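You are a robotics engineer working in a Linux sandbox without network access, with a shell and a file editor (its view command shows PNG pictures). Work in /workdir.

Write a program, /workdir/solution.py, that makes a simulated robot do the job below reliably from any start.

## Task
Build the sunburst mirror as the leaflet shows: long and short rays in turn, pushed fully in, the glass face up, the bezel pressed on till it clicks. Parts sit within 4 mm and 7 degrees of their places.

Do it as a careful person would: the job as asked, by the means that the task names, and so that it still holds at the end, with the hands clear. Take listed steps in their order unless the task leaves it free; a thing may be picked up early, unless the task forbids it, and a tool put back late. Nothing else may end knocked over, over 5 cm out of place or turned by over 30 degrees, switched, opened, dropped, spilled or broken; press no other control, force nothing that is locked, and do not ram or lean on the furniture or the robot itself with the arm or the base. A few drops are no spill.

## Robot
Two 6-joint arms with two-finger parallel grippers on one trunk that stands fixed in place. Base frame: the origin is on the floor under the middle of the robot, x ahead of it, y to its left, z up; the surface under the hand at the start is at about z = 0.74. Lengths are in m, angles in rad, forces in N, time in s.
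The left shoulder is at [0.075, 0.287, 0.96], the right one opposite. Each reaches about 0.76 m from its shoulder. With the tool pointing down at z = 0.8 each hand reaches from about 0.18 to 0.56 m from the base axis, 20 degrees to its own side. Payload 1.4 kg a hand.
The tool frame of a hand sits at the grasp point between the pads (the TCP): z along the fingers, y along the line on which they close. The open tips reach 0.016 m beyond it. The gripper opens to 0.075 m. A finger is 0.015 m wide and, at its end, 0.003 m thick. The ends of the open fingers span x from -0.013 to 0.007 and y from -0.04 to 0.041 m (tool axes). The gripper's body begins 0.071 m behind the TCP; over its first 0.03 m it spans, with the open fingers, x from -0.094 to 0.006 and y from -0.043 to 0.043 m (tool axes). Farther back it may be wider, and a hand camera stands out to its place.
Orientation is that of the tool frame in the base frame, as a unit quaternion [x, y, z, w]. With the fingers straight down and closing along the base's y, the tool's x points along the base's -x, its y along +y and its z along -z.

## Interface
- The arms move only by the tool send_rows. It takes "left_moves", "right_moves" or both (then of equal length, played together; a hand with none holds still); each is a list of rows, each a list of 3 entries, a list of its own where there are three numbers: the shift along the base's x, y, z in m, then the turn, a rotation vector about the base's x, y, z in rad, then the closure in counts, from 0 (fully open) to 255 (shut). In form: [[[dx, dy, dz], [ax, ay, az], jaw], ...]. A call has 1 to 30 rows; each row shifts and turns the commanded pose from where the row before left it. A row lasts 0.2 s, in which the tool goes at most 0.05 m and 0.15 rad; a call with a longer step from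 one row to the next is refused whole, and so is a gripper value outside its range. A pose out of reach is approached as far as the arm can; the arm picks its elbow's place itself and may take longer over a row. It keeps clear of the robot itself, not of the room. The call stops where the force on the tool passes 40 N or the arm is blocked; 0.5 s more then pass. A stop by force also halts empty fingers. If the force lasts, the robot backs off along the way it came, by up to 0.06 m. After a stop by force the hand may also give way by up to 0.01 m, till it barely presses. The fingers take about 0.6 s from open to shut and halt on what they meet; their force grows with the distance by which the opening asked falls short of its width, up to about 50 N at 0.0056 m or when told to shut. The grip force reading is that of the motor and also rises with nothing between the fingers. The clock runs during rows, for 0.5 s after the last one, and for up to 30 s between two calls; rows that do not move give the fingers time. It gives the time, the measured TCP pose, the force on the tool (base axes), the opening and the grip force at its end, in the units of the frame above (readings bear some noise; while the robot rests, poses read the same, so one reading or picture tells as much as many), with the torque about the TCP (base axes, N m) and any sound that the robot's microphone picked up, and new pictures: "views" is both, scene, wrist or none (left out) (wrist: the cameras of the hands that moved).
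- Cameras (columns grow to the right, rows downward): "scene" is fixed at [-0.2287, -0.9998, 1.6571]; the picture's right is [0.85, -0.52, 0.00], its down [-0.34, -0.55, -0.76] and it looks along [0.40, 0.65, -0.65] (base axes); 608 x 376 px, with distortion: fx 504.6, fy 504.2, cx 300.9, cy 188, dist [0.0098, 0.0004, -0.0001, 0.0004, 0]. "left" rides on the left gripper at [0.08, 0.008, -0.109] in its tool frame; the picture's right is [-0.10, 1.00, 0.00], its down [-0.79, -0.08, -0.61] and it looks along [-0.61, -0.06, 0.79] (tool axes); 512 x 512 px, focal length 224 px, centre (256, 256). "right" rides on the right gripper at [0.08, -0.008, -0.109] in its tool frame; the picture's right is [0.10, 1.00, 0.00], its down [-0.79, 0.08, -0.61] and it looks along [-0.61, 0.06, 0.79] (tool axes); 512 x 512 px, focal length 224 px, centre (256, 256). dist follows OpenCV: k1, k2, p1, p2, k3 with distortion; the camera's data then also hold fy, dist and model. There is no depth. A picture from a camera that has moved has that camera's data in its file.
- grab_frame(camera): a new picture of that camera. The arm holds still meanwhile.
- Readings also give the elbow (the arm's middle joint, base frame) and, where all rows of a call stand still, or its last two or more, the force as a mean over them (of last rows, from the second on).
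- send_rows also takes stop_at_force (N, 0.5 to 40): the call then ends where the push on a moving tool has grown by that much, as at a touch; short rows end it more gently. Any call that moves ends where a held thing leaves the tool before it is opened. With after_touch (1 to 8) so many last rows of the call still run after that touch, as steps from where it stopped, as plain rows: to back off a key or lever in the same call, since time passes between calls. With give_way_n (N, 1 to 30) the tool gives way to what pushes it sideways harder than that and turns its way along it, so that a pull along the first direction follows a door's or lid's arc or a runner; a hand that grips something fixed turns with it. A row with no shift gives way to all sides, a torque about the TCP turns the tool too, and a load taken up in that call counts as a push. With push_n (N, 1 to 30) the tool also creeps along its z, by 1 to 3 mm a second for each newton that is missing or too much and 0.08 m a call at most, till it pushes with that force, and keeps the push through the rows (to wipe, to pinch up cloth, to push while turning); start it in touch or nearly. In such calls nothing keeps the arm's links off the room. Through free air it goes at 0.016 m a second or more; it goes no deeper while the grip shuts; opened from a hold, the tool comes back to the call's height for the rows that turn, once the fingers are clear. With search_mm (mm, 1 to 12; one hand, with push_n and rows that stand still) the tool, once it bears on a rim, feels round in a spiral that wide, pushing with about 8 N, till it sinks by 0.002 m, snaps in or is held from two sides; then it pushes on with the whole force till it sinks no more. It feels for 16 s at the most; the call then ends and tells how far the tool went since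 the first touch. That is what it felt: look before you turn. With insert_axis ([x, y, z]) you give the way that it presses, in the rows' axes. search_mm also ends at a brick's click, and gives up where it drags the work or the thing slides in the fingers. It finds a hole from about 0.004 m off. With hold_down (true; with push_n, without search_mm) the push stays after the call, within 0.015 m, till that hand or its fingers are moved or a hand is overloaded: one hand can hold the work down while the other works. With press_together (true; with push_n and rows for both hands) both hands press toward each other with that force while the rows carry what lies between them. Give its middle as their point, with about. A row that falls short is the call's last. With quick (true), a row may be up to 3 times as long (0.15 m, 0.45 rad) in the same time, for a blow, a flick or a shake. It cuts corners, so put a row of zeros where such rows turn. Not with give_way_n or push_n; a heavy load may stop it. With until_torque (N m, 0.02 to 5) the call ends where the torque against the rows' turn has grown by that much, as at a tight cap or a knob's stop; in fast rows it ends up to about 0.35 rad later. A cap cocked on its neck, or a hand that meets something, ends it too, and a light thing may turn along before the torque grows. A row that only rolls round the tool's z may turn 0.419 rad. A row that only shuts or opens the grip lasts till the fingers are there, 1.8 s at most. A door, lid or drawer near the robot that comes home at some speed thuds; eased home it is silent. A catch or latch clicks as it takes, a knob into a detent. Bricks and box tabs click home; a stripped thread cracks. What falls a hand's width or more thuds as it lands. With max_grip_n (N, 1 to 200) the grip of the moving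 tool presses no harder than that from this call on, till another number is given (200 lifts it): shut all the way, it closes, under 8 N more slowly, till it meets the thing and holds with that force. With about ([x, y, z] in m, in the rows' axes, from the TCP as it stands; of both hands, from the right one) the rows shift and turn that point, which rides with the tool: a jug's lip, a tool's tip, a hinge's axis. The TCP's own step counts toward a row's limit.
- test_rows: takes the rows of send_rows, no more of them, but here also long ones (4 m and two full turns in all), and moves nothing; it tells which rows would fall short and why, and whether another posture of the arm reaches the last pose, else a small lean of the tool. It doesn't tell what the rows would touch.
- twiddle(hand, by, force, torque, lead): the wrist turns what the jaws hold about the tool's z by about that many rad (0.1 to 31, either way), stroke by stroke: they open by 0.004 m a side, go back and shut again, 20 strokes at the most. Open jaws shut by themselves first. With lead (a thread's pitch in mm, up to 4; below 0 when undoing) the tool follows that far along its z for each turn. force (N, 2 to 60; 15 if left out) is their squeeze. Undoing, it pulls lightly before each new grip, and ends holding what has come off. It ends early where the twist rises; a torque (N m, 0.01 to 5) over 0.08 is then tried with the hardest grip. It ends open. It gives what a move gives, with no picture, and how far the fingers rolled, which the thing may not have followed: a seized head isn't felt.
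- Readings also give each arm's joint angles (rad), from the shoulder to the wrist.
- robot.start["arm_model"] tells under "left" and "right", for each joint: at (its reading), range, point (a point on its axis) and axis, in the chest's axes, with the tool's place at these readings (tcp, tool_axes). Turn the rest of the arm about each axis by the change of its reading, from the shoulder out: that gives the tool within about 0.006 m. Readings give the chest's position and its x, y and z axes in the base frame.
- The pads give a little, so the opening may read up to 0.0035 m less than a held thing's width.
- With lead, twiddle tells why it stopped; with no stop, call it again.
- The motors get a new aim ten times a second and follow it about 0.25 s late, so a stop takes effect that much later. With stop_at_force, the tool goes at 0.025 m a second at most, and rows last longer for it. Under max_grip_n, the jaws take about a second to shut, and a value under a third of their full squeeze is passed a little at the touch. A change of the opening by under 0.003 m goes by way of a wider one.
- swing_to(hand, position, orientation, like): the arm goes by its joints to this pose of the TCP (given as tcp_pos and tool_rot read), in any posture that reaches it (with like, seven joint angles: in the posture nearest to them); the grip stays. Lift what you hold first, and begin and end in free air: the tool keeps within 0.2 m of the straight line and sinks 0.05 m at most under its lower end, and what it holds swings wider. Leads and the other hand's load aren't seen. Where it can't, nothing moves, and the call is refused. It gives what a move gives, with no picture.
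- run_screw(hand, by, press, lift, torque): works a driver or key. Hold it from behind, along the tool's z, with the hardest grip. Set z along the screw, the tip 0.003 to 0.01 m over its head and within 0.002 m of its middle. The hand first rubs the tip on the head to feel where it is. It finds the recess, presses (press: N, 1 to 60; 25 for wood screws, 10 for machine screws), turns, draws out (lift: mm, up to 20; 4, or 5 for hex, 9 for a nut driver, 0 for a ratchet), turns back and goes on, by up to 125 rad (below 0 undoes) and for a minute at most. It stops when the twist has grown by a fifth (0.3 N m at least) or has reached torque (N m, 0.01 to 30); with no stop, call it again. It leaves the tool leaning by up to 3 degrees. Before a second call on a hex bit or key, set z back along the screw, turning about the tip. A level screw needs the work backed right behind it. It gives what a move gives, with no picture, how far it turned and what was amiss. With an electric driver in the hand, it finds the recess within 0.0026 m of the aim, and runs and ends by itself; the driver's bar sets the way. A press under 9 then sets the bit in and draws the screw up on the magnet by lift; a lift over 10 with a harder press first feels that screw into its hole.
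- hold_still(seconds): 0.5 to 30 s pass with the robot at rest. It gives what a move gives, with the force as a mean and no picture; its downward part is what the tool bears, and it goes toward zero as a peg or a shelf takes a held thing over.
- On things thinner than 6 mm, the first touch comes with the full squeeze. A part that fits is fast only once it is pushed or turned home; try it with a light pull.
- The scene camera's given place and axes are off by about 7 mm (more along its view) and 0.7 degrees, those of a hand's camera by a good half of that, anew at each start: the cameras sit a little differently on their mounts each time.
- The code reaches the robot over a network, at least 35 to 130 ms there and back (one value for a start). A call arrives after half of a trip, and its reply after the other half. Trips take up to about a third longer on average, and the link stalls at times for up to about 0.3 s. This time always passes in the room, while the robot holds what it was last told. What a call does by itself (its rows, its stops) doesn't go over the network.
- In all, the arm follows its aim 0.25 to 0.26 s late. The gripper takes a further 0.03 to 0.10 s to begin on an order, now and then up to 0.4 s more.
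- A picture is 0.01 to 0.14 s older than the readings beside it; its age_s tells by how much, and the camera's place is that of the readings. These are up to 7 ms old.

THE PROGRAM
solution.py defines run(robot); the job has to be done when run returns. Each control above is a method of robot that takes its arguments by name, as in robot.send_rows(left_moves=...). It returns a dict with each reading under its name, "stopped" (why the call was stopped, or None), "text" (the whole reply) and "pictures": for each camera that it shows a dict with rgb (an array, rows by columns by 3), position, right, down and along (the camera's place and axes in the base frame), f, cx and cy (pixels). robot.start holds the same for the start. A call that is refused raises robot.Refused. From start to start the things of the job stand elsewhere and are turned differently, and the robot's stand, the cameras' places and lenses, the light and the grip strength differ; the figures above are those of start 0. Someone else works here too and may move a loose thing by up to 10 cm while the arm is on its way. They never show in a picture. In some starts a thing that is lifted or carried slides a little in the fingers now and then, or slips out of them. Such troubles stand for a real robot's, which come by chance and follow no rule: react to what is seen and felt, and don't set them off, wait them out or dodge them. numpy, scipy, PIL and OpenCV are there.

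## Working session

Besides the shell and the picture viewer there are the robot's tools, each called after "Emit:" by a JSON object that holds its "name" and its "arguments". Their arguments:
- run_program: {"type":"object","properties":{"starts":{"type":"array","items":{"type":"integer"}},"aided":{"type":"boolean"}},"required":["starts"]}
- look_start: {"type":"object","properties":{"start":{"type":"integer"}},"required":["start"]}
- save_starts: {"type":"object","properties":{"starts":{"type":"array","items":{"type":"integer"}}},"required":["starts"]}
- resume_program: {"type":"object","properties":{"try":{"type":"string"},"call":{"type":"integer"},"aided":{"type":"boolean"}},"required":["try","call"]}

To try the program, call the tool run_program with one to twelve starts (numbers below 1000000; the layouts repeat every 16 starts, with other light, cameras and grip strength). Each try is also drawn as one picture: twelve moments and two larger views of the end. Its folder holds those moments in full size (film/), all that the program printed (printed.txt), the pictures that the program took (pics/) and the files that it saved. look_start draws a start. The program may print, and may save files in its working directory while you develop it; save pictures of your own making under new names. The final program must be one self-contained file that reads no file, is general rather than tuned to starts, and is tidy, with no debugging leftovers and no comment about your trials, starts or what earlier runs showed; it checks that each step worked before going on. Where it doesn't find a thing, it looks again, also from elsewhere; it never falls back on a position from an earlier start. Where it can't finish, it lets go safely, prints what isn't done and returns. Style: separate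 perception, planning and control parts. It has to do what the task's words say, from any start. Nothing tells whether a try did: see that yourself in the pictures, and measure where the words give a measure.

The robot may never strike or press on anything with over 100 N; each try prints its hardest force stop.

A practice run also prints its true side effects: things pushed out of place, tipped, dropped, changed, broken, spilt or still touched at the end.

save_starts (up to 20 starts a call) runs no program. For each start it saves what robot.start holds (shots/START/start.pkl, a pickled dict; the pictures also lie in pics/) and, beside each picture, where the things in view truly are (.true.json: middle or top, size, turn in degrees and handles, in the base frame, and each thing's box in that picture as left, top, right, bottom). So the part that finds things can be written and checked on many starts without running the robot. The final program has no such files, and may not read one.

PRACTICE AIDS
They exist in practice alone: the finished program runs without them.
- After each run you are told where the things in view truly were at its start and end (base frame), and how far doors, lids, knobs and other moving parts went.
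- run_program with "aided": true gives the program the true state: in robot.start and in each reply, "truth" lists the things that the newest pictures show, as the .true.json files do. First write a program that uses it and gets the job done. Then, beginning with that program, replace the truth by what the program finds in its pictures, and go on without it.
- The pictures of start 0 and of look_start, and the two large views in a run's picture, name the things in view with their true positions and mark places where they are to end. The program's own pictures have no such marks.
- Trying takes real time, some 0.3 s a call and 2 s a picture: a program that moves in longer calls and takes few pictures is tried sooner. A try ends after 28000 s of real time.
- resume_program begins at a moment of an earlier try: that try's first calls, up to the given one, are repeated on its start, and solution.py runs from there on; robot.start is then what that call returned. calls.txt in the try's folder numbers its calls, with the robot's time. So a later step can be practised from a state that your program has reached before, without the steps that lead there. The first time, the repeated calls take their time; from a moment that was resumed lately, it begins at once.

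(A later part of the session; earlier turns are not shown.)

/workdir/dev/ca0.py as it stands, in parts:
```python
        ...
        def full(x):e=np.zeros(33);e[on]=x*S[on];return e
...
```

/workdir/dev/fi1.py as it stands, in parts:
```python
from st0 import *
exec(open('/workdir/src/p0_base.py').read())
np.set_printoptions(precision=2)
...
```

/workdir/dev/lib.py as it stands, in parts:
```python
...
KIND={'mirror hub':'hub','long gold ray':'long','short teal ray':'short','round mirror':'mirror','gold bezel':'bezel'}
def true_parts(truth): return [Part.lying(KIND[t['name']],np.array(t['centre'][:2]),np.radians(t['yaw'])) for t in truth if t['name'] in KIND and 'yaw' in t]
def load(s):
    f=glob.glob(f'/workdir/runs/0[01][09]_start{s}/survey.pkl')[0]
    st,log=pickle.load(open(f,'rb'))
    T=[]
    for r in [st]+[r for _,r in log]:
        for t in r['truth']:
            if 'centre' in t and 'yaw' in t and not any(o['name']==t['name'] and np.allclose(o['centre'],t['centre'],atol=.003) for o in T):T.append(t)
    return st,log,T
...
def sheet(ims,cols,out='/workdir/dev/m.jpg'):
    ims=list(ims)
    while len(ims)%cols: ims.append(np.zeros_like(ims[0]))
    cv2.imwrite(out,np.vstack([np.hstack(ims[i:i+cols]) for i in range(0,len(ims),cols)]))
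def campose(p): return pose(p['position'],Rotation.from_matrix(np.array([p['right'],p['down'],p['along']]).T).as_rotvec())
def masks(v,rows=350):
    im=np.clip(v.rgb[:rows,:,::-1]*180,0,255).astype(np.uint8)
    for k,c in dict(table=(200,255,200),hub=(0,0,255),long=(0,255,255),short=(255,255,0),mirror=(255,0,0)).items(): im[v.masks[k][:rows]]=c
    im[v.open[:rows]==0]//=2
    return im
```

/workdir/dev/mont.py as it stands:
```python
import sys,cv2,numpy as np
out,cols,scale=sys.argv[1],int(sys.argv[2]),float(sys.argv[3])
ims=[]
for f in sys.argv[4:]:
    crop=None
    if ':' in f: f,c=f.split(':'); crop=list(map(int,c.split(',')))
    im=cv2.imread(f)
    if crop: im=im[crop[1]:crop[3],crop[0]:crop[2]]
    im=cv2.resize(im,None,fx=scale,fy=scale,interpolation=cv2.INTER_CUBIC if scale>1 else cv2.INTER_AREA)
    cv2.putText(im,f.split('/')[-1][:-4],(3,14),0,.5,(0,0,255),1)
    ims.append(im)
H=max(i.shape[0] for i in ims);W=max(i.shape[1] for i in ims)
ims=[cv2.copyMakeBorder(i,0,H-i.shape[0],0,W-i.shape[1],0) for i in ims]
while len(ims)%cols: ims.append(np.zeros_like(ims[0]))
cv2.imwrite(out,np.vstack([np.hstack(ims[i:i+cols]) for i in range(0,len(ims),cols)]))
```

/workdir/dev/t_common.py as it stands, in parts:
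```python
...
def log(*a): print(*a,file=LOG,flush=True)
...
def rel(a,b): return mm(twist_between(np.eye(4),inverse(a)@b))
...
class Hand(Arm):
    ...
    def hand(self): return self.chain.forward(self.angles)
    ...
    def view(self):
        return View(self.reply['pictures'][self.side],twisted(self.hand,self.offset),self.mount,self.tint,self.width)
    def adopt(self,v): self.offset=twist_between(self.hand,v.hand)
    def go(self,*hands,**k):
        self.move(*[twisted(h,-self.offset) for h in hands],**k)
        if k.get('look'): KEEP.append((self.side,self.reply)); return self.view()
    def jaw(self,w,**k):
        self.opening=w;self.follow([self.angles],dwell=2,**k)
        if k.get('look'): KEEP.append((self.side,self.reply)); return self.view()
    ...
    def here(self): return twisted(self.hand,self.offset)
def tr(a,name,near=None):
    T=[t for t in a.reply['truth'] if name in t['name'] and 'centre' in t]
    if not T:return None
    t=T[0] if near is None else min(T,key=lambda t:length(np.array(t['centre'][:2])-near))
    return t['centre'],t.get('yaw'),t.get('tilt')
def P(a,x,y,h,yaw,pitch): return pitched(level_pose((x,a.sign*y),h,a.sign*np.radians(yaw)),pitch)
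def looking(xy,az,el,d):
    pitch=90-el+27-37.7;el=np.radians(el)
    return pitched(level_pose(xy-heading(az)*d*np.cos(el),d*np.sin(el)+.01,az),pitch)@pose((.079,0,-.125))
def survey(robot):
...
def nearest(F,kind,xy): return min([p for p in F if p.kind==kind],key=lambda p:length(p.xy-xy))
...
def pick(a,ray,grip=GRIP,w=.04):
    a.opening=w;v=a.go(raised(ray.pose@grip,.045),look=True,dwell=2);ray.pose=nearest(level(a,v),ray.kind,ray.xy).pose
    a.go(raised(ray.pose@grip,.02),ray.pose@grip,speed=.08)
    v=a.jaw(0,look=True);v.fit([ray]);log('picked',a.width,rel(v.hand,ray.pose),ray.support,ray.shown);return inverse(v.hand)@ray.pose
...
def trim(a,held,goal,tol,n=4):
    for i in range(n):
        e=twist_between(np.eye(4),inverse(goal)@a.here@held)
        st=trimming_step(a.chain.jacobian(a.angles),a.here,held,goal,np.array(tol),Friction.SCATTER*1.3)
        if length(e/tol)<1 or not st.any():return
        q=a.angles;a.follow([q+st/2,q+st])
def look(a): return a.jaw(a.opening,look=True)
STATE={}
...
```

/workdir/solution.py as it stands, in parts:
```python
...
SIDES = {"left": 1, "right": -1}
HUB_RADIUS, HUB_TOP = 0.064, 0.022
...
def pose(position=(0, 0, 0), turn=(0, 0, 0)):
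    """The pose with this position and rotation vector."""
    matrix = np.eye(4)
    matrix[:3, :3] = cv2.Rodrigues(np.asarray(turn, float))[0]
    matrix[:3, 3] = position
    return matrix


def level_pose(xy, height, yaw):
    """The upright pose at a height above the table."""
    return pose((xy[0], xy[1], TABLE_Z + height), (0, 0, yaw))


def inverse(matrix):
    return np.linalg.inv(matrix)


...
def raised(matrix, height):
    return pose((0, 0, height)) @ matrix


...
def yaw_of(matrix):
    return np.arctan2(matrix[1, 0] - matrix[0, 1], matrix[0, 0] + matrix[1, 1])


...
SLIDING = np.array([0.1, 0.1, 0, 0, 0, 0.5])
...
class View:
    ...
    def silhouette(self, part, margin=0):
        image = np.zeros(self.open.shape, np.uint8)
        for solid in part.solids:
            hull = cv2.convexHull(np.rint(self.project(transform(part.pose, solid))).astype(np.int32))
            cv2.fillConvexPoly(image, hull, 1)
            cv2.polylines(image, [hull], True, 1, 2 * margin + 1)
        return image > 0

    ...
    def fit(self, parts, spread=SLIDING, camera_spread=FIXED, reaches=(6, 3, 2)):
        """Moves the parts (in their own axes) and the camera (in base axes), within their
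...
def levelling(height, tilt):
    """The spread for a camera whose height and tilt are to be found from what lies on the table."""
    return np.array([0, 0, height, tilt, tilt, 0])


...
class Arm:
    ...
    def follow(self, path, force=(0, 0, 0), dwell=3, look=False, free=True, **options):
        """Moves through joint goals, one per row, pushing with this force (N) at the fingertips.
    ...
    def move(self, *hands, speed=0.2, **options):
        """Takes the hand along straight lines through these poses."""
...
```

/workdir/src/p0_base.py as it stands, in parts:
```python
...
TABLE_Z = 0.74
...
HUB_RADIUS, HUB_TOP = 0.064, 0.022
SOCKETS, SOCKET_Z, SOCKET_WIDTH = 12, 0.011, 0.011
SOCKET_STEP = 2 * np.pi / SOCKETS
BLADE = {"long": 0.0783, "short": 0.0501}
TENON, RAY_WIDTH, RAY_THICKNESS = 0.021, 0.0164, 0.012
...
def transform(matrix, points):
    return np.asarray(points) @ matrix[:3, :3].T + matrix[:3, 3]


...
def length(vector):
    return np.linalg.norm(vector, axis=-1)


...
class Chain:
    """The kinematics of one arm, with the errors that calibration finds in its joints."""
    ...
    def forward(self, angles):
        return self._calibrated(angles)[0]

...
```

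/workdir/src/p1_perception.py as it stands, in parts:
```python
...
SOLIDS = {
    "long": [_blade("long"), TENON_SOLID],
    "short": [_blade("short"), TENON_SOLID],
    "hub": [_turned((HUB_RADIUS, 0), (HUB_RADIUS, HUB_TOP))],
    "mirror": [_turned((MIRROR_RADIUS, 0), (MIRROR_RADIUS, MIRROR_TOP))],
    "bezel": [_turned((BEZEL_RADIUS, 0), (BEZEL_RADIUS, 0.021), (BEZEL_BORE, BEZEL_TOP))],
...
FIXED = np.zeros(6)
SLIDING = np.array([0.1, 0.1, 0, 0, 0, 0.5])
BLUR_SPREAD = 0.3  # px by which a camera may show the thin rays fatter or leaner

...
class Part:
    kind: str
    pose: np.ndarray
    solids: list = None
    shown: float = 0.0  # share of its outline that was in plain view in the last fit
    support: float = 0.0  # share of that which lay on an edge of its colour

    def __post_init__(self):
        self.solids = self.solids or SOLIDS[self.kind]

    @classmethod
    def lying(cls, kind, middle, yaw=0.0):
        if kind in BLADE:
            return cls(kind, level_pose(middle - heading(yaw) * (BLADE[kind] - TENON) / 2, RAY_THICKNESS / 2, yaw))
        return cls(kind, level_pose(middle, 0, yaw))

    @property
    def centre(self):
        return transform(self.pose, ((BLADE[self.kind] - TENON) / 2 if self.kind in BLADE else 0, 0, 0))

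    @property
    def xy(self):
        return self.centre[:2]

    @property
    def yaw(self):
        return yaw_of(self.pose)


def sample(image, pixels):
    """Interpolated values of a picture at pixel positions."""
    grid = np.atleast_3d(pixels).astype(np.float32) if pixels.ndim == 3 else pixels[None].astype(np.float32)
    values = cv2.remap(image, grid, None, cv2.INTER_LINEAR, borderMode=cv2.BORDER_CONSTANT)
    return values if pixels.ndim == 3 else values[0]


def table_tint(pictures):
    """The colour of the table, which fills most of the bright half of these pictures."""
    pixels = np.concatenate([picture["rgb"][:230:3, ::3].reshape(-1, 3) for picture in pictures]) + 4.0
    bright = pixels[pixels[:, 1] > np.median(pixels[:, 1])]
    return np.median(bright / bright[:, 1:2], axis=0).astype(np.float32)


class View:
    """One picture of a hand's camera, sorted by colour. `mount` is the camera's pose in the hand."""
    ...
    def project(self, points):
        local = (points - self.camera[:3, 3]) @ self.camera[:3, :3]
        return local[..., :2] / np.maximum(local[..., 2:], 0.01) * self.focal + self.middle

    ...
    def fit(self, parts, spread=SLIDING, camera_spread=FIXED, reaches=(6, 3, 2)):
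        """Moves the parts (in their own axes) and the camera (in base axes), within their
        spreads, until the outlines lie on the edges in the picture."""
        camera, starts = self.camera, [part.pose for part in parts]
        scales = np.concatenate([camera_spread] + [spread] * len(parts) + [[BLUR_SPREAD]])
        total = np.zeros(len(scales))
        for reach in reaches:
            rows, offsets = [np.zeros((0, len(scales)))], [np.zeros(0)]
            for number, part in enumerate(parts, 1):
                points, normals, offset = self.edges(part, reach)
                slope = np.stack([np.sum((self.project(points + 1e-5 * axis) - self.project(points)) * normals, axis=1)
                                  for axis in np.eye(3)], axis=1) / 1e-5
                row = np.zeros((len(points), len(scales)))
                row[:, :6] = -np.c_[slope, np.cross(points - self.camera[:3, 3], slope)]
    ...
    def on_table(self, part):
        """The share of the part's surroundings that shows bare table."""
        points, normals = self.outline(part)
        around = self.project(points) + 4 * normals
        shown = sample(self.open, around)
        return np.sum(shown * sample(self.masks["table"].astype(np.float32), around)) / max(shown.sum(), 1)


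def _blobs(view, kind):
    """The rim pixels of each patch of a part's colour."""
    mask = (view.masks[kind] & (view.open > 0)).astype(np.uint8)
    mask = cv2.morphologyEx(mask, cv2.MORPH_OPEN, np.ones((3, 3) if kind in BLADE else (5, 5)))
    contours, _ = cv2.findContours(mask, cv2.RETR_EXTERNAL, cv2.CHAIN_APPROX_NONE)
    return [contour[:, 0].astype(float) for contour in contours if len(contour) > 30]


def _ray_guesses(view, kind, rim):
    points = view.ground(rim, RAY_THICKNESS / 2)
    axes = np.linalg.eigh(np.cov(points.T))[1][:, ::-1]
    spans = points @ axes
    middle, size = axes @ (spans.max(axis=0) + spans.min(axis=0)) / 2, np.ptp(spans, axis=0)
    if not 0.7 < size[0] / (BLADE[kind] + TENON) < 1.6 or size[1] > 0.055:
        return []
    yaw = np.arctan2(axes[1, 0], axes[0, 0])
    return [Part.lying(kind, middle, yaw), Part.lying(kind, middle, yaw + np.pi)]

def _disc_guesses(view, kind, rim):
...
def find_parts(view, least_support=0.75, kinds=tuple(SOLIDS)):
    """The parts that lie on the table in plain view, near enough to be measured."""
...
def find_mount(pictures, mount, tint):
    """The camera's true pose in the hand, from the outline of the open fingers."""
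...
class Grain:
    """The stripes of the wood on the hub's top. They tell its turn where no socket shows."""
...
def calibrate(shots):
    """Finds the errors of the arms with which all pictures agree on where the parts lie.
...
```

View /workdir/dev/m.jpg

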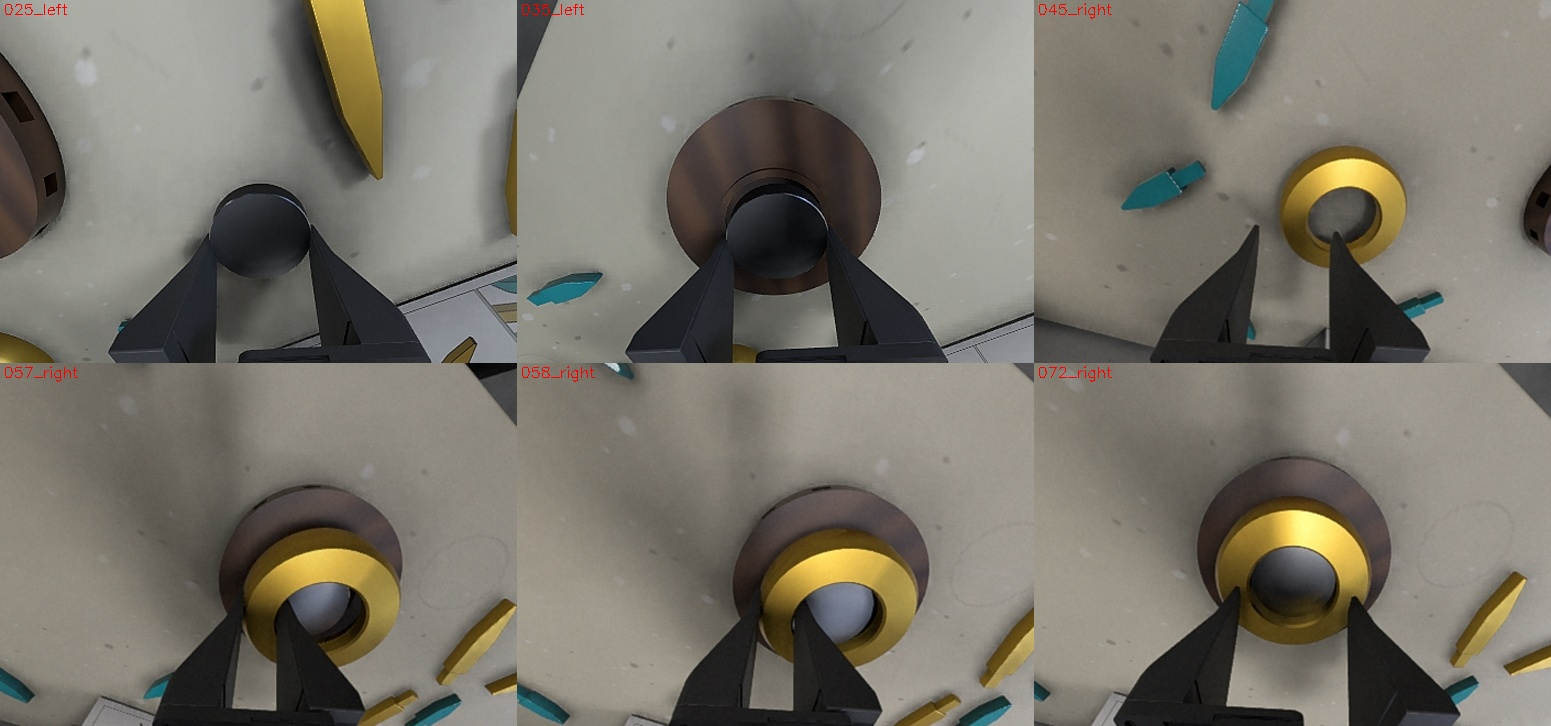

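```bash
cd /workdir; cat > dev/t_mb.py <<'EOF'
def main(robot):
    arms,parts=survey(robot);a=arms['left'];b=arms['right'];hub=nearest(parts,'hub',np.zeros(2))
    STATE.update({s:(b.mount,b.tint,b.chain.errors) for s,b in arms.items()})
    def hf(a,v,o,held):
        o.pose=v.hand@held;v.fit([o],np.array([.003,.003,.002,.03,.03,0]));h=inverse(v.hand)@o.pose
        v.open[v.silhouette(o,3)]=0
        v.fit([hub],SLIDING*[1,1,0,0,0,0],levelling(.003,0),reaches=(30,15,8,3));a.adopt(v);o.pose=v.hand@h;log('  fit',rel(hub.pose,o.pose)[:5],'sup %.2f %.2f %.2f'%(o.support,hub.support,hub.shown),tr(a,'round' if o.kind=='mirror' else 'bezel'),tr(a,'hub'));return h
    def both(a,v,o):
        o.pose=level_pose(hub.xy,HUB_TOP,0);v.fit([hub],SLIDING*[1,1,0,0,0,0],levelling(.003,0),reaches=(15,8,3));a.adopt(v);v.fit([o],np.array([.01,.01,.002,.03,.03,0]),reaches=(12,6,3,2))
        log('free',rel(hub.pose,o.pose)[:5],'%.2f'%o.support,tr(a,'round' if o.kind=='mirror' else 'bezel'),tr(a,'hub'))
    for a,kind,G,w in ((a,'mirror',pose((0,0,.006),(0,0,-.6)),.075),(b,'bezel',pose(turn=(0,0,.4))@pose((0,-.0355,.0165)),.044)):
        o=nearest(parts,kind,np.zeros(2));o.pose=level_pose(o.xy,0,0);a.go(raised(o.pose@G,.1));held=pick(a,o,G,w)
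        T=lambda z:level_pose(hub.xy+((.0025,0) if kind=='mirror' else (0,0)),HUB_TOP+z,yaw_of(a.here@held))
        v=a.go(raised(a.here,.06),T(.025)@inverse(held),look=True);held=hf(a,v,o,held)
        z=.007 if kind=='mirror' else .018
        v=a.go(T(z)@inverse(held),speed=.04,look=True);held=hf(a,v,o,held)
        for z in np.linspace(z,.001,3):
            trim(a,held,T(z),np.array([.0004,.0004,.001,.02,.02,.05]),6);hf(a,look(a),o,held)
        a.jaw(a.width+.005);both(a,look(a),o)
        if kind=='mirror':
            for t in (0,1.3):
                H=level_pose(hub.xy,HUB_TOP+.006,yaw_of(a.here)+t);v=a.go(H,H@pose((0,.007,0)),H@pose((0,-.007,0)),H,speed=.03,free=False,look=True);both(a,v,o)
        a.jaw(w-.004);v=a.go(raised(a.here,.04),speed=.05,look=True);both(a,v,o)
        if kind=='mirror':a.go(P(a,.27,.36,.17,0,0))
    a.opening=.066;H=level_pose(o.xy,HUB_TOP+.023,.4);a.go(raised(H,.03),raised(H,.012));a.go(raised(H,.002),speed=.03,free=False)
    for f in (3,8,14,20,26,32):
        a.follow([a.angles],force=(0,0,-f),free=False,look=True);KEEP.append((a.side,a.reply));log(f,a.force,rel(H,a.here)[:3],tr(a,'bezel'))
    v=a.go(raised(H,.04),speed=.05,look=True);both(a,v,o);v=a.go(looking(hub.xy,1,40,.2),look=True);both(a,v,o);log(tr(a,'round'))
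EOF
cat src/p[0-3]*.py dev/t_common.py dev/t_mb.py > solution.py
```

```text
(no output)
```

Emit:
{"name": "run_program", "arguments": {"starts": [3], "aided": true}}

```text
start 3: the program ran to its end; ended at 191 s after 80 calls; force stops 0; side effects: none; picture: runs/024_start3/film.png
truly, at the start (base frame, m): mirror hub middle [0.312, -0.063, 0.752], turned -25.0 degrees; long gold ray middle [0.266, 0.198, 0.746], turned -25.0 degrees; short teal ray middle [0.248, -0.241, 0.746], turned 68.0 degrees; long gold ray middle [0.404, 0.114, 0.746], turned -5.0 degrees; short teal ray middle [0.373, -0.344, 0.746], turned -7.0 degrees; long gold ray middle [0.42, 0.27, 0.746], turned 85.0 degrees; short teal ray middle [0.49, -0.111, 0.746], turned -26.0 degrees; long gold ray middle [0.491, 0.178, 0.746], turned -8.0 degrees; short teal ray middle [0.587, -0.268, 0.746], turned 56.0 degrees; long gold ray middle [0.371, 0.461, 0.746], turned 107.0 degrees; short teal ray middle [0.474, -0.367, 0.746], turned -38.0 degrees; long gold ray middle [0.285, 0.107, 0.746], turned -156.0 degrees; short teal ray middle [0.37, 0.166, 0.746], turned -176.0 degrees; round mirror middle [0.449, 0.041, 0.747], turned -71.0 degrees; gold bezel middle [0.429, -0.242, 0.752], turned -83.0 degrees; stopper pack middle [0.285, 0.56, 0.75], turned -95.0 degrees
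truly, at the end (base frame, m): mirror hub middle [0.314, -0.063, 0.752], turned -25.0 degrees; long gold ray middle [0.266, 0.198, 0.746], turned -25.0 degrees; short teal ray middle [0.248, -0.241, 0.746], turned 68.0 degrees; long gold ray middle [0.404, 0.114, 0.746], turned -5.0 degrees; short teal ray middle [0.373, -0.344, 0.746], turned -7.0 degrees; long gold ray middle [0.42, 0.27, 0.746], turned 85.0 degrees; short teal ray middle [0.49, -0.111, 0.746], turned -26.0 degrees; long gold ray middle [0.491, 0.178, 0.746], turned -8.0 degrees; short teal ray middle [0.587, -0.268, 0.746], turned 56.0 degrees; long gold ray middle [0.371, 0.461, 0.746], turned 107.0 degrees; short teal ray middle [0.474, -0.367, 0.746], turned -38.0 degrees; long gold ray middle [0.285, 0.107, 0.746], turned -156.0 degrees; short teal ray middle [0.37, 0.166, 0.746], turned -176.0 degrees; round mirror middle [0.314, -0.063, 0.769], turned -61.0 degrees; gold bezel middle [0.314, -0.063, 0.775], turned -93.0 degrees; stopper pack middle [0.285, 0.56, 0.75], turned -95.0 degrees
```

```bash
cd /workdir; cat $(ls -d runs/* | tail -1)/log.txt | tr -s ' '
```

```text
15 parts
 level 2 [-0. -1. 0.2 -0.5 0. -0. ]
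picked 0.0566 [ 1.1 -0.1 -4. -0. -0.2 35. ] 0.8804670886337899 0.7183098591549296
 fit [-2.3 1.7 31.3 0. 1.4] sup 0.79 0.90 0.83 ([0.309, -0.061, 0.78], -72.0, 2) ([0.312, -0.063, 0.752], -25.0, 0)
 fit [ 1.6 -0.3 29.2 -0.3 1. ] sup 0.78 0.90 0.84 ([0.312, -0.063, 0.778], -72.0, 1) ([0.312, -0.063, 0.752], -25.0, 0)
 fit [ 2.9 -0.4 28.9 -0.6 1.3] sup 0.78 0.92 0.84 ([0.313, -0.063, 0.778], -71.0, 1) ([0.312, -0.063, 0.752], -25.0, 0)
 fit [ 5.9 3.3 26.5 -0.2 0.1] sup 0.78 0.92 0.84 ([0.317, -0.06, 0.776], -72.0, 1) ([0.312, -0.063, 0.752], -25.0, 0)
 fit [ 4.5 1.5 24.9 0.5 -1. ] sup 0.76 0.91 0.84 ([0.315, -0.062, 0.774], -68.0, 3) ([0.312, -0.063, 0.752], -25.0, 0)
free [ 4.2 1.5 22. -0. -1.8] 0.80 ([0.315, -0.061, 0.771], -68.0, 4) ([0.312, -0.063, 0.752], -25.0, 0)
free [ 3.8 1.7 22.4 0.6 -1.8] 0.77 ([0.315, -0.061, 0.771], -68.0, 4) ([0.312, -0.063, 0.752], -25.0, 0)
free [ 4.9 4.8 16.6 -3.6 6. ] 0.80 ([0.314, -0.063, 0.769], -61.0, 0) ([0.314, -0.063, 0.752], -25.0, 0)
free [ 3.4 3.5 17.2 -3.7 5.6] 0.83 ([0.314, -0.063, 0.769], -61.0, 0) ([0.314, -0.063, 0.752], -25.0, 0)
 level 2 [-1.2 1. 1.1 0.4 0.5 0. ]
picked 0.0208 [ 5.8 36.5 -16.8 -0.1 0.1 -16.2] 0.7647282640127699 0.7570093457943925
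 fit [-5.6 -8.9 34.3 1.5 -0.1] sup 0.96 0.80 0.56 ([0.307, -0.073, 0.791], -88.0, 2) ([0.314, -0.063, 0.752], -25.0, 0)
 fit [ 6. -1.7 37.9 0.2 -0.6] sup 0.97 0.71 0.60 ([0.319, -0.066, 0.796], -89.0, 3) ([0.314, -0.063, 0.752], -25.0, 0)
 fit [-0. -0.6 38.6 0.9 -0.7] sup 0.96 0.75 0.58 ([0.313, -0.064, 0.796], -83.0, 3) ([0.314, -0.063, 0.752], -25.0, 0)
 fit [-1.3 1.5 32. -0.2 0.1] sup 0.96 0.76 0.58 ([0.312, -0.062, 0.789], -88.0, 4) ([0.314, -0.063, 0.752], -25.0, 0)
 fit [-0.8 0.7 24. -2.4 1.6] sup 0.94 0.73 0.61 ([0.313, -0.062, 0.781], -93.0, 5) ([0.314, -0.063, 0.752], -25.0, 0)
free [ 1.1 0. 19.8 1.2 -1.2] 0.92 ([0.314, -0.064, 0.776], -93.0, 0) ([0.314, -0.063, 0.752], -25.0, 0)
free [ 1. -0.2 19.6 2.7 -0.6] 0.98 ([0.314, -0.064, 0.776], -93.0, 0) ([0.314, -0.063, 0.752], -25.0, 0)
3 [-1.9 -1.3 1.7] [0.2 0.4 2.5] ([0.314, -0.064, 0.776], -93.0, 0)
8 [-1.8 -1.2 3.6] [0.3 0. 1.8] ([0.314, -0.064, 0.775], -93.0, 1)
KEYS {'heard': 'snap'}
14 [-0.6 -0.3 8.6] [ 0.1 -0.1 0.3] ([0.314, -0.063, 0.775], -93.0, 0)
20 [-0.8 -1.5 15.7] [ 0. 0.4 -1. ] ([0.314, -0.063, 0.775], -93.0, 0)
26 [-0.1 -0.9 22.1] [-0.3 0.6 -1.9] ([0.314, -0.063, 0.775], -93.0, 0)
32 [-0.1 -0.3 28.1] [-1.7 -0.2 -3.1] ([0.314, -0.063, 0.775], -93.0, 0)
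free [ 0.8 0.1 19.1 2.6 -0.5] 0.96 ([0.314, -0.063, 0.775], -93.0, 0) ([0.314, -0.063, 0.752], -25.0, 0)
free [ 1.2 1.6 21.3 1.2 -0. ] 0.93 ([0.314, -0.063, 0.775], -93.0, 0) ([0.314, -0.063, 0.752], -25.0, 0)
([0.314, -0.063, 0.769], -61.0, 0)
```

```bash
cd /workdir; cat > dev/t_play.py <<'EOF'
def main(robot):
    arms={s:Hand(robot,s) for s in SIDES}
    for a in arms.values(): a.move(P(a,.27,.36,.17,0,0))
    for a in arms.values():
      for yaw in (-40,60):
        a.move(P(a,.40,.08,.07,yaw,0));out=[]
        for j in range(6):
            q0=a.angles.copy();S=[]
            for d in (-.05,-.01,.02,.06,.02,-.01):
                q=a.angles.copy();q[j]=q0[j]+d;lk=abs(d)<.03;a.follow(list(np.linspace(a.angles,q,3)[1:]),look=lk)
                if lk:S.append((a.angles,cv2.cvtColor(a.reply['pictures'][a.side]['rgb'],cv2.COLOR_RGB2GRAY)))
            m=np.zeros((512,512),np.uint8);m[30:215,30:480]=1
            p=cv2.goodFeaturesToTrack(S[0][1],25,.05,8,mask=m);fl=[cv2.calcOpticalFlowPyrLK(S[0][1],s[1],p,None)[0][:,0]-p[:,0] for s in S]
            sc=[np.median((f*fl[1]).sum(1)/(fl[1]**2).sum(1))*(S[1][0]-S[0][0])[j]-(s[0]-S[0][0])[j] for f,s in zip(fl,S)];out.append(np.array(sc[2:])*1e3)
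        log(a.side,yaw,*out)
      a.move(P(a,.27,.36,.17,0,0))
EOF
cat src/p[0-3]*.py dev/t_common.py dev/t_play.py > solution.py
```

```text
(no output)
```

Emit:
{"name": "run_program", "arguments": {"starts": [3,8], "aided": true}}

```text
start 3: the program ran to its end; ended at 298 s after 152 calls; force stops 0; side effects: none; picture: runs/025_start3/film.png
truly, at the start (base frame, m): mirror hub middle [0.312, -0.063, 0.752], turned -25.0 degrees; long gold ray middle [0.266, 0.198, 0.746], turned -25.0 degrees; short teal ray middle [0.248, -0.241, 0.746], turned 68.0 degrees; long gold ray middle [0.404, 0.114, 0.746], turned -5.0 degrees; short teal ray middle [0.373, -0.344, 0.746], turned -7.0 degrees; long gold ray middle [0.42, 0.27, 0.746], turned 85.0 degrees; short teal ray middle [0.49, -0.111, 0.746], turned -26.0 degrees; long gold ray middle [0.491, 0.178, 0.746], turned -8.0 degrees; short teal ray middle [0.587, -0.268, 0.746], turned 56.0 degrees; long gold ray middle [0.371, 0.461, 0.746], turned 107.0 degrees; short teal ray middle [0.474, -0.367, 0.746], turned -38.0 degrees; long gold ray middle [0.285, 0.107, 0.746], turned -156.0 degrees; short teal ray middle [0.37, 0.166, 0.746], turned -176.0 degrees; round mirror middle [0.449, 0.041, 0.747], turned -71.0 degrees; gold bezel middle [0.429, -0.242, 0.752], turned -83.0 degrees; stopper pack middle [0.285, 0.56, 0.75], turned -95.0 degrees
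truly, at the end (base frame, m): mirror hub middle [0.312, -0.063, 0.752], turned -25.0 degrees; long gold ray middle [0.266, 0.198, 0.746], turned -25.0 degrees; short teal ray middle [0.248, -0.241, 0.746], turned 68.0 degrees; long gold ray middle [0.404, 0.114, 0.746], turned -5.0 degrees; short teal ray middle [0.373, -0.344, 0.746], turned -7.0 degrees; long gold ray middle [0.42, 0.27, 0.746], turned 85.0 degrees; short teal ray middle [0.49, -0.111, 0.746], turned -26.0 degrees; long gold ray middle [0.491, 0.178, 0.746], turned -8.0 degrees; short teal ray middle [0.587, -0.268, 0.746], turned 56.0 degrees; long gold ray middle [0.371, 0.461, 0.746], turned 107.0 degrees; short teal ray middle [0.474, -0.367, 0.746], turned -38.0 degrees; long gold ray middle [0.285, 0.107, 0.746], turned -156.0 degrees; short teal ray middle [0.37, 0.166, 0.746], turned -176.0 degrees; round mirror middle [0.449, 0.041, 0.747], turned -71.0 degrees; gold bezel middle [0.429, -0.242, 0.752], turned -83.0 degrees; stopper pack middle [0.285, 0.56, 0.75], turned -95.0 degrees

start 8: the program ran to its end; ended at 283 s after 152 calls; force stops 0; side effects: none; picture: runs/025_start8/film.png
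truly, at the start (base frame, m): mirror hub middle [0.37, -0.005, 0.752], turned -88.0 degrees; long gold ray middle [0.494, 0.269, 0.746], turned -157.0 degrees; short teal ray middle [0.507, -0.026, 0.746], turned 127.0 degrees; long gold ray middle [0.358, 0.521, 0.746], turned 176.0 degrees; short teal ray middle [0.392, -0.133, 0.746], turned 11.0 degrees; long gold ray middle [0.541, 0.076, 0.746], turned -119.0 degrees; short teal ray middle [0.307, 0.186, 0.746], turned -154.0 degrees; long gold ray middle [0.491, 0.153, 0.746], turned 5.0 degrees; short teal ray middle [0.457, -0.21, 0.746], turned -176.0 degrees; long gold ray middle [0.486, 0.45, 0.746], turned 7.0 degrees; short teal ray middle [0.579, -0.274, 0.746], turned 14.0 degrees; long gold ray middle [0.357, 0.28, 0.746], turned 17.0 degrees; short teal ray middle [0.532, -0.119, 0.746], turned -144.0 degrees; round mirror middle [0.355, 0.42, 0.747], turned -180.0 degrees; gold bezel middle [0.367, -0.407, 0.752], turned 118.0 degrees; oak table top middle [0.4, -0.55, 0.796], turned -90.0 degrees
truly, at the end (base frame, m): mirror hub middle [0.37, -0.005, 0.752], turned -88.0 degrees; long gold ray middle [0.494, 0.269, 0.746], turned -157.0 degrees; short teal ray middle [0.507, -0.026, 0.746], turned 127.0 degrees; long gold ray middle [0.358, 0.521, 0.746], turned 176.0 degrees; short teal ray middle [0.392, -0.133, 0.746], turned 11.0 degrees; long gold ray middle [0.541, 0.076, 0.746], turned -119.0 degrees; short teal ray middle [0.307, 0.186, 0.746], turned -154.0 degrees; long gold ray middle [0.491, 0.153, 0.746], turned 5.0 degrees; short teal ray middle [0.457, -0.21, 0.746], turned -176.0 degrees; long gold ray middle [0.486, 0.45, 0.746], turned 7.0 degrees; short teal ray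 middle [0.579, -0.274, 0.746], turned 14.0 degrees; long gold ray middle [0.357, 0.28, 0.746], turned 17.0 degrees; round mirror middle [0.355, 0.42, 0.747], turned -180.0 degrees; gold bezel middle [0.367, -0.407, 0.752], turned 118.0 degrees; oak table top middle [0.4, -0.55, 0.796], turned -90.0 degrees; stopper pack middle [0.335, 0.61, 0.75], turned -95.0 degrees
```

```bash
cd /workdir; for r in $(ls -d runs/* | tail -2); do cat $r/log.txt | tr -s ' '; done
```

```text
left -40 [5.1 6.5] [3.1 3.5] [-1.4 -0.5] [4.6 3.1] [3.4 2.9] [0.4 2.9]
left 60 [5. 7.2] [4.4 2. ] [-0.6 -0.6] [3.6 2. ] [4.2 1.4] [4.9 4.5]
right -40 [5.2 7.1] [1.7 1.7] [ 0. -0.2] [0. 3.1] [4.8 5. ] [-14.6 23.9]
right 60 [5.6 7.5] [2.6 0.8] [-1. -0.] [5.3 2.7] [2.6 3.9] [1.2 4.8]
left -40 [5.5 5.5] [3.4 2.3] [-0.8 1.1] [4.1 3.4] [5. 6.4] [3.7 5.5]
left 60 [3. 6.2] [3.1 2. ] [-2.3 0.1] [2.3 2. ] [5. 4.5] [4.7 3.6]
right -40 [8.6 5.6] [0.6 0.9] [-0.1 1.4] [2.3 1.5] [6. 3.4] [2.9 2.6]
right 60 [4.9 6.1] [1.9 0.7] [-2.6 5. ] [1.9 1.3] [2.3 2. ] [-14.9 4. ]
```

```bash
cd /workdir; cat dev/t_survey.py; ls runs/009_start8/pics/*.png | xargs -n1 basename | tr '\n' ' '; python3 - <<'EOF'
import sys;sys.path.insert(0,'dev')
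from lib import *
for s in range(16):
    st,log,T=load(s);P=true_parts(T)
    print(s,[(t['name'][:9],t['centre'],[round(x*100) for x in t['size']]) for t in T if t['name'] not in KIND and t['name'] not in('stopper pack',) and min(length(p.xy-t['centre'][:2]) for p in P)<.33 and not (t['name']=='leaflet' and abs(t['centre'][1])<.3)])
EOF
```

```text
import pickle
def run(robot):
    arms={s:Arm(robot,s) for s in SIDES}; log=[]
    def P(a,x,y,h,yaw,pitch): return level_pose((x,a.sign*y),h,a.sign*np.radians(yaw))@pose(turn=(0,-np.radians(pitch),0))
    for a in arms.values(): a.move(P(a,.27,.36,.17,0,0))
    for a in arms.values():
        for v in ((.28,.14,.18,-15,0),(.39,.10,.17,-25,20),(.38,.16,.15,-95,5),(.39,.38,.17,10,20),(.37,.36,.16,85,5)):
            a.move(P(a,*v),look=True,dwell=3); log.append((a.side,a.reply))
        a.move(P(a,.27,.36,.17,0,0))
    pickle.dump((robot.start,log),open('survey.pkl','wb'))
000_left.png 000_right.png 000_scene.png 003_left.png 004_left.png 006_left.png 007_left.png 009_left.png 012_right.png 013_right.png 014_right.png 016_right.png 017_right.png 0 [('oak table', [0.4, -0.65, 0.796], [25, 25, 1])]
1 [('oak table', [0.35, -0.55, 0.796], [25, 25, 1])]
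2 [('oak table', [0.4, -0.55, 0.796], [25, 25, 1])]
3 [('oak table', [0.35, -0.6, 0.796], [25, 25, 1])]
4 [('oak table', [0.4, -0.6, 0.796], [25, 25, 1])]
5 [('oak table', [0.4, -0.6, 0.796], [25, 25, 1])]
6 []
7 []
8 [('oak table', [0.4, -0.55, 0.796], [25, 25, 1])]
9 [('oak table', [0.3, -0.65, 0.796], [25, 25, 1]), ('leaflet', [0.579, 0.48, 0.887], [42, 12, 30])]
10 [('oak table', [0.45, -0.55, 0.796], [25, 25, 1]), ('leaflet', [0.729, 0.58, 0.887], [42, 12, 30])]
11 [('oak table', [0.35, -0.65, 0.796], [25, 25, 1])]
12 [('oak table', [0.45, -0.5, 0.796], [25, 25, 1])]
13 [('oak table', [0.45, -0.65, 0.796], [25, 25, 1])]
14 [('oak table', [0.35, -0.65, 0.796], [25, 25, 1])]
15 [('oak table', [0.45, -0.55, 0.796], [25, 25, 1])]
```

```bash
cd /workdir; f(){ ls $1/pics/*$2.png | tail -$3 | head -1; }; python3 dev/mont.py dev/m.jpg 4 0.85 $(for x in "$(f runs/009_start8 right 1)" "$(f runs/009_start8 right 2)" "$(f runs/009_start10 right 2)" "$(f runs/010_start12 right 2)" "$(f runs/010_start12 left 2)" "$(f runs/009_start5 right 2)" "$(f runs/009_start1 left 1)" "$(f runs/009_start0 left 4)" "$(f runs/009_start2 right 2)" "$(f runs/009_start3 left 1)" "$(f runs/009_start6 right 2)" "$(f runs/010_start14 left 1)"; do echo $x:0,0,512,345; done)
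```

```text
(no output)
```

View /workdir/dev/m.jpg

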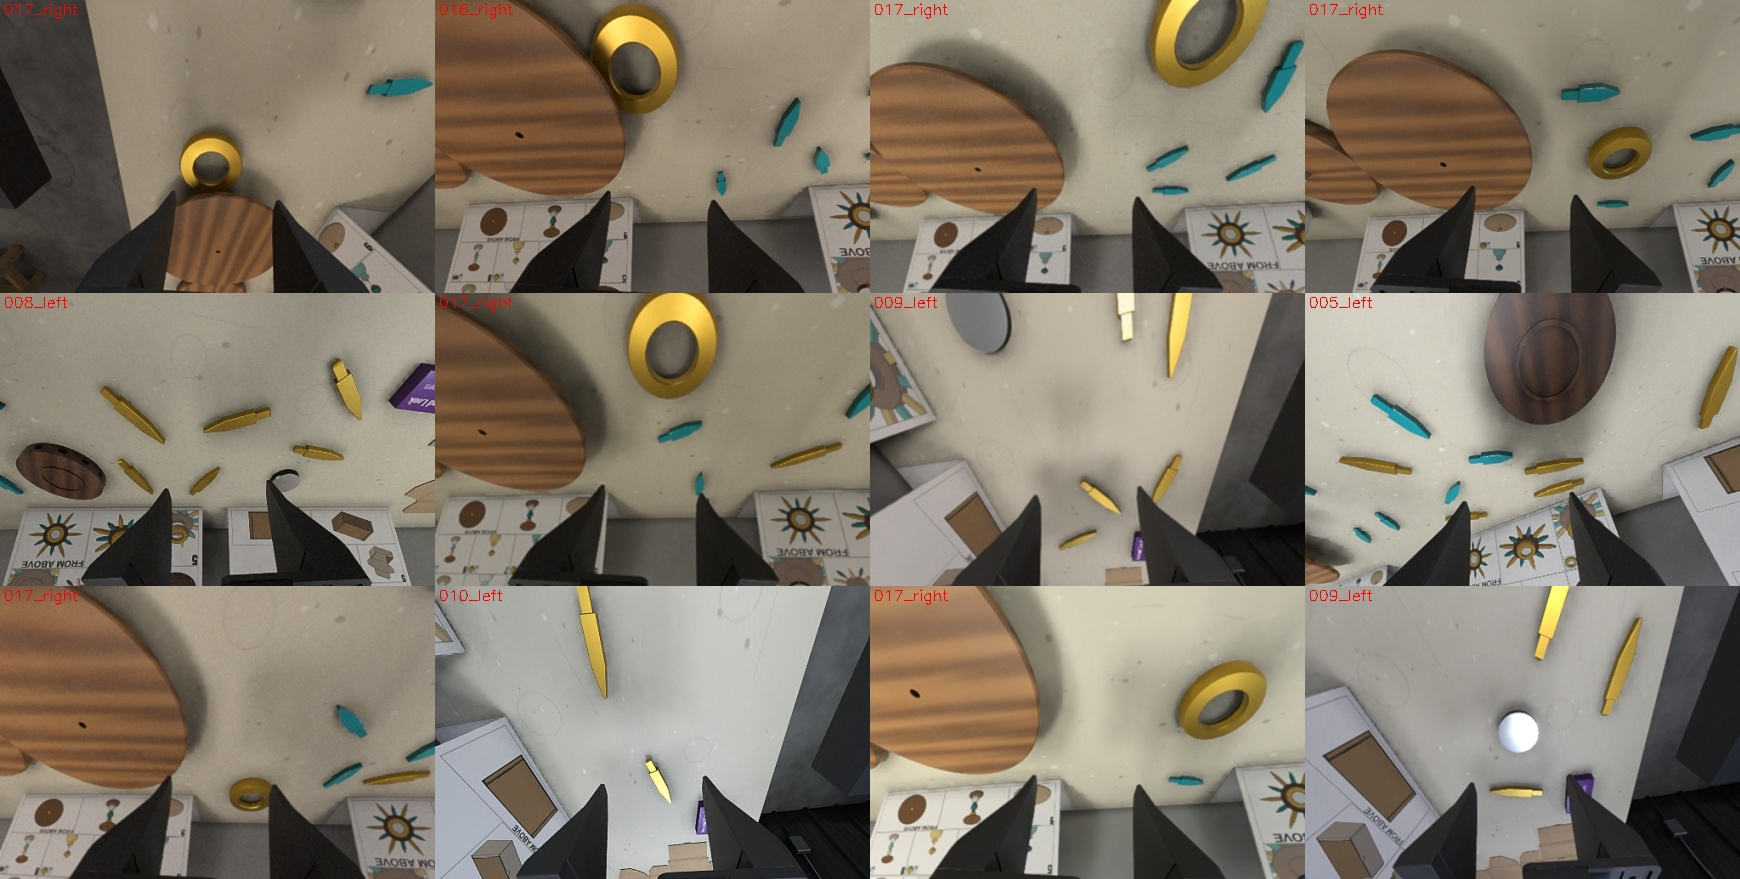

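```bash
cd /workdir; python3 - <<'EOF'
s=open('src/p1_perception.py').read()
s=s.replace('''    @property
    def yaw(self):
        return yaw_of(self.pose)
''','''    @property
    def yaw(self):
        return yaw_of(self.pose)

    def footprint(self, poses=None):
        """Discs (x, y, height of the top, radius) that cover the part, here or at other poses."""
        poses = self.pose if poses is None else poses
        if self.kind in BLADE:
            spine = np.linspace(0.005 - TENON, BLADE[self.kind] - 0.005, 10)
            tops, radius = np.array([(x, 0, RAY_THICKNESS / 2) for x in spine]), RAY_WIDTH / 2
        else:
            radius, _, top = self.solids[0].max(axis=0)
            tops = np.array([(0, 0, top)])
        discs = transform(poses, tops)
        return np.concatenate([discs, np.full(discs.shape[:-1] + (1,), radius)], axis=-1)
''')
s=s.replace('''        return np.sum(shown * sample(self.masks["table"].astype(np.float32), around)) / max(shown.sum(), 1)
''','''        return np.sum(shown * sample(self.masks["table"].astype(np.float32), around)) / max(shown.sum(), 1)

    def hide(self, parts):
        for part in parts:
            self.open[self.silhouette(part, 2)] = 0

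    def lacks(self, part):
        """Whether the picture shows the whole place of a part, and nothing of its colour there."""
        place = self.silhouette(part, 6)
        return place.any() and self.open[place].min() > 0 and self.masks[part.kind][place].mean() < 0.03

    def bare(self, parts):
        """The one stretch of the picture that shows nothing but the table and these parts."""
        calm = self.masks["table"] & (ndimage.gaussian_gradient_magnitude(np.log(self.light), 0.8) < 0.025)
        for part in parts:
            calm |= self.silhouette(part, 6)
        patches, _ = ndimage.label(ndimage.binary_opening(calm & (self.open > 0), iterations=2))
        largest = patches == np.argmax(np.bincount(patches.ravel(), minlength=2)[1:]) + 1
        return cv2.morphologyEx(largest.astype(np.float32), cv2.MORPH_CLOSE, np.ones((13, 13))) * self.open
''')
s+='''

class FreeSpace:
    """A map of where the table was seen to be free: at its surface, and up to OVERHEAD above it."""

    CELL, OVERHEAD = 0.005, 0.055

    def __init__(self):
        self.cells = np.stack(np.mgrid[0:0.9:self.CELL, -0.85:0.85:self.CELL], axis=-1)
        self.free = np.zeros((2,) + self.cells.shape[:2], bool)
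        self.front, self.distances = None, None

    def add(self, view, parts):
        bare = view.bare(parts)
        near = length(self.cells - view.camera[:2, 3]) < 1.8 * (view.camera[2, 3] - TABLE_Z)
        for free, height in zip(self.free, (0, self.OVERHEAD)):
            points = np.dstack([self.cells, np.full(near.shape, TABLE_Z + height)])
            free |= near & (sample(bare, view.project(points)) > 0.5)
        self.front = self.cells[np.argmax(self.free[0].sum(axis=1) > 20), 0, 0]
        off_table = self.cells[..., 0] < self.front + 0.06
        surface, overhead = (ndimage.binary_closing(free | off_table, iterations=2) | off_table for free in self.free)
        self.distances = [self.CELL * (ndimage.distance_transform_edt(free) - ndimage.distance_transform_edt(~free))
                          for free in (surface, surface & overhead)]

    def clearance(self, xy, overhead=False):
        """The distance from each place to the nearest thing that is no part of the job."""
        index = np.moveaxis((xy - self.cells[0, 0]) / self.CELL, -1, 0)
        return ndimage.map_coordinates(self.distances[overhead], index, order=1, mode="nearest")


def ray_kind(socket):
    return "short" if socket % 2 else "long"


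class Scene:
    """What is known of the parts: the hub, what is fitted to it, and what still lies loose."""

    NEEDED = {"long": 6, "short": 6, "mirror": 1, "bezel": 1}
    DROOP = 0.03  # rad by which a ray hangs in its socket

    def __init__(self):
        self.hub, self.grain, self.space = None, Grain(), FreeSpace()
        self.loose, self.filled, self.stacked = [], set(), []

    def socket(self, number):
        return self.hub.pose @ pose(turn=(0, 0, number * SOCKET_STEP)) @ pose((HUB_RADIUS, 0, SOCKET_Z))

    def fitted_ray(self, number):
        kind = ray_kind(number)
        return Part(kind, self.socket(number) @ pose(turn=(0, self.DROOP, 0)), SOLIDS[kind][:1])

    def fitted(self):
        return ([self.fitted_ray(number) for number in self.filled]
                + [Part(kind, raised(self.hub.pose, HUB_TOP)) for kind in self.stacked])

    def parts(self):
        return self.loose + ([self.hub] + self.fitted() if self.hub else [])

    def missing(self):
        kinds = [part.kind for part in self.parts()]
        return [kind for kind, count in dict(self.NEEDED, hub=1).items() if kinds.count(kind) < count]

    def note(self, found, close=True):
        """Enters a part that was seen; only a close look overrules what is known."""
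        known = [part for part in self.loose if part.kind == found.kind and length(part.xy - found.xy) < 0.022]
        if not known:
            self.loose.append(found)
        elif close:
            min(known, key=lambda part: length(part.xy - found.xy)).pose = found.pose

    def _find_hub(self, view, camera_spread):
        """Follows the hub from its last pose, or else finds it anew by its grain."""
        last, camera = self.hub.pose, view.camera
        elsewhere = [guess.pose for rim in _blobs(view, "hub") for guess in _disc_guesses(view, "hub", rim)]
        for start in [last] + elsewhere:
            hub, view.camera = Part("hub", start), camera
            if length(hub.centre - camera[:3, 3]) > 0.42:
                continue
            view.fit([hub], SHIFTING, reaches=(24, 12, 6))
            view.fit([hub], SHIFTING, camera_spread)
            turn, likeness = self.grain.turn(view, hub)
            if hub.shown > 0.2 and hub.support > (0.4 if likeness > 0.5 else 0.6) and (start is last or likeness > 0.5):
                self.hub.pose = hub.pose @ pose(turn=(0, 0, turn if likeness > 0.5 else 0))
                view.camera = camera
                return True
        view.camera = camera
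        return False

    def observe(self, view, camera_spread):
        """Levels the view and brings what it shows up to date. Tells whether it shows the hub."""
        shows_hub = self._find_hub(view, camera_spread)
        whole = view.open.copy()
        view.hide(self.fitted())
        found = [part for part in find_parts(view, 0.55, self.NEEDED) if length(part.xy - self.hub.xy) > HUB_RADIUS]
        view.fit(found + [self.hub] * shows_hub, SLIDING, camera_spread)
        view.open = whole
        for part in found:
            if part.support > 0.72:
                self.note(part, close=length(part.centre - view.camera[:3, 3]) < 0.3)
        self.loose = [part for part in self.loose if not view.lacks(part)]
        return shows_hub
'''
s=s.replace("SLIDING = np.array([0.1, 0.1, 0, 0, 0, 0.5])\n","SHIFTING = np.array([0.1, 0.1, 0, 0, 0, 0])\nSLIDING = np.array([0.1, 0.1, 0, 0, 0, 0.5])\n")
s=s.replace("        scales = np.concatenate([camera_spread] + [spread] * len(parts) + [[BLUR_SPREAD]])\n","        spreads = [spread * (1, 1, 1, 1, 1, part.kind in BLADE) for part in parts]\n        scales = np.concatenate([camera_spread, *spreads, [BLUR_SPREAD]])\n")
open('src/p1_perception.py','w').write(s)
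s=open('src/p0_base.py').read()
s=s.replace('''    return np.asarray(points) @ matrix[:3, :3].T + matrix[:3, 3]
''','''    shift = matrix[:3, 3] if matrix.ndim == 2 else matrix[..., None, :3, 3]
    return np.asarray(points) @ np.swapaxes(matrix[..., :3, :3], -1, -2) + shift
''')
open('src/p0_base.py','w').write(s)
EOF
cat > dev/fs0.py <<'EOF'
from lib import *
import os
if not os.path.exists('shots.pkl'):
  A={}
  for s in range(16):
    st,log,T=load(s);shots=[];keep=[];err={}
    for side in SIDES:
        R=[r for h,r in log if h==side];ch=Chain(st,side);P=[r['pictures'][side] for r in R]
        tint=table_tint(P);mount=find_mount(P,inverse(ch.hand)@campose(st['pictures'][side]),tint);err[side]=ch
        for r in R+[st]:
            q=np.array(r[side+'_joint angles'])[Chain.JOINTS];v=View(r['pictures'][side],ch.forward(q),mount,tint,.075)
            v.fit(find_parts(v,.4),SLIDING,levelling(.02,.06),(8,6,4,2));F=find_parts(v);v.fit(F,SLIDING,levelling(.01,.03));shots.append((ch,q,v,F));keep.append((r['pictures'][side],mount,tint))
    calibrate(shots);A[s]=([(k,v.hand,[(p.kind,p.pose) for p in F]) for k,(_,_,v,F) in zip(keep,shots)],T,{h:c.errors for h,c in err.items()})
  pickle.dump(A,open('shots.pkl','wb'))
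A=pickle.load(open('shots.pkl','rb'))
def space(s):
    F=FreeSpace()
    for (p,m,t),h,P in A[s][0]:F.add(View(p,h,m,t,.075),[Part(*x) for x in P])
    return F
px=lambda p:(int((.85-p[1])/.005*1.4),int((.9-p[0])/.005*1.4))
def pic(s,F):
    im=np.dstack([(F.distances[0]>0)*120+(F.distances[1]>0)*120]*3).astype(np.uint8);im[F.cells[...,0]<F.front,0]=0;im=cv2.resize(im[::-1,::-1].copy(),None,fx=1.4,fy=1.4)
    for t in A[s][1]:
        if t['name'] in KIND:continue
        if 'oak' in t['name']:cv2.circle(im,px(t['centre']),int(t['size'][0]*140),(0,0,255))
        else:cv2.polylines(im,[np.array([px(transform(level_pose(t['centre'],0,np.radians(t['yaw'])),(a*t['size'][0]/2,b*t['size'][1]/2,0))) for a,b in((1,1),(1,-1),(-1,-1),(-1,1))])],True,(0,0,255))
    for p in true_parts(A[s][1]):
        for d in p.footprint():cv2.circle(im,px(d),int(d[3]*280),(0,160,0))
    return im
if __name__=='__main__':sheet([pic(s,space(s)) for s in range(16)],4)
EOF
cd dev; time python3 fs0.py
```

```text
real	1m7.876s
user	1m39.877s
sys	0m0.860s
```

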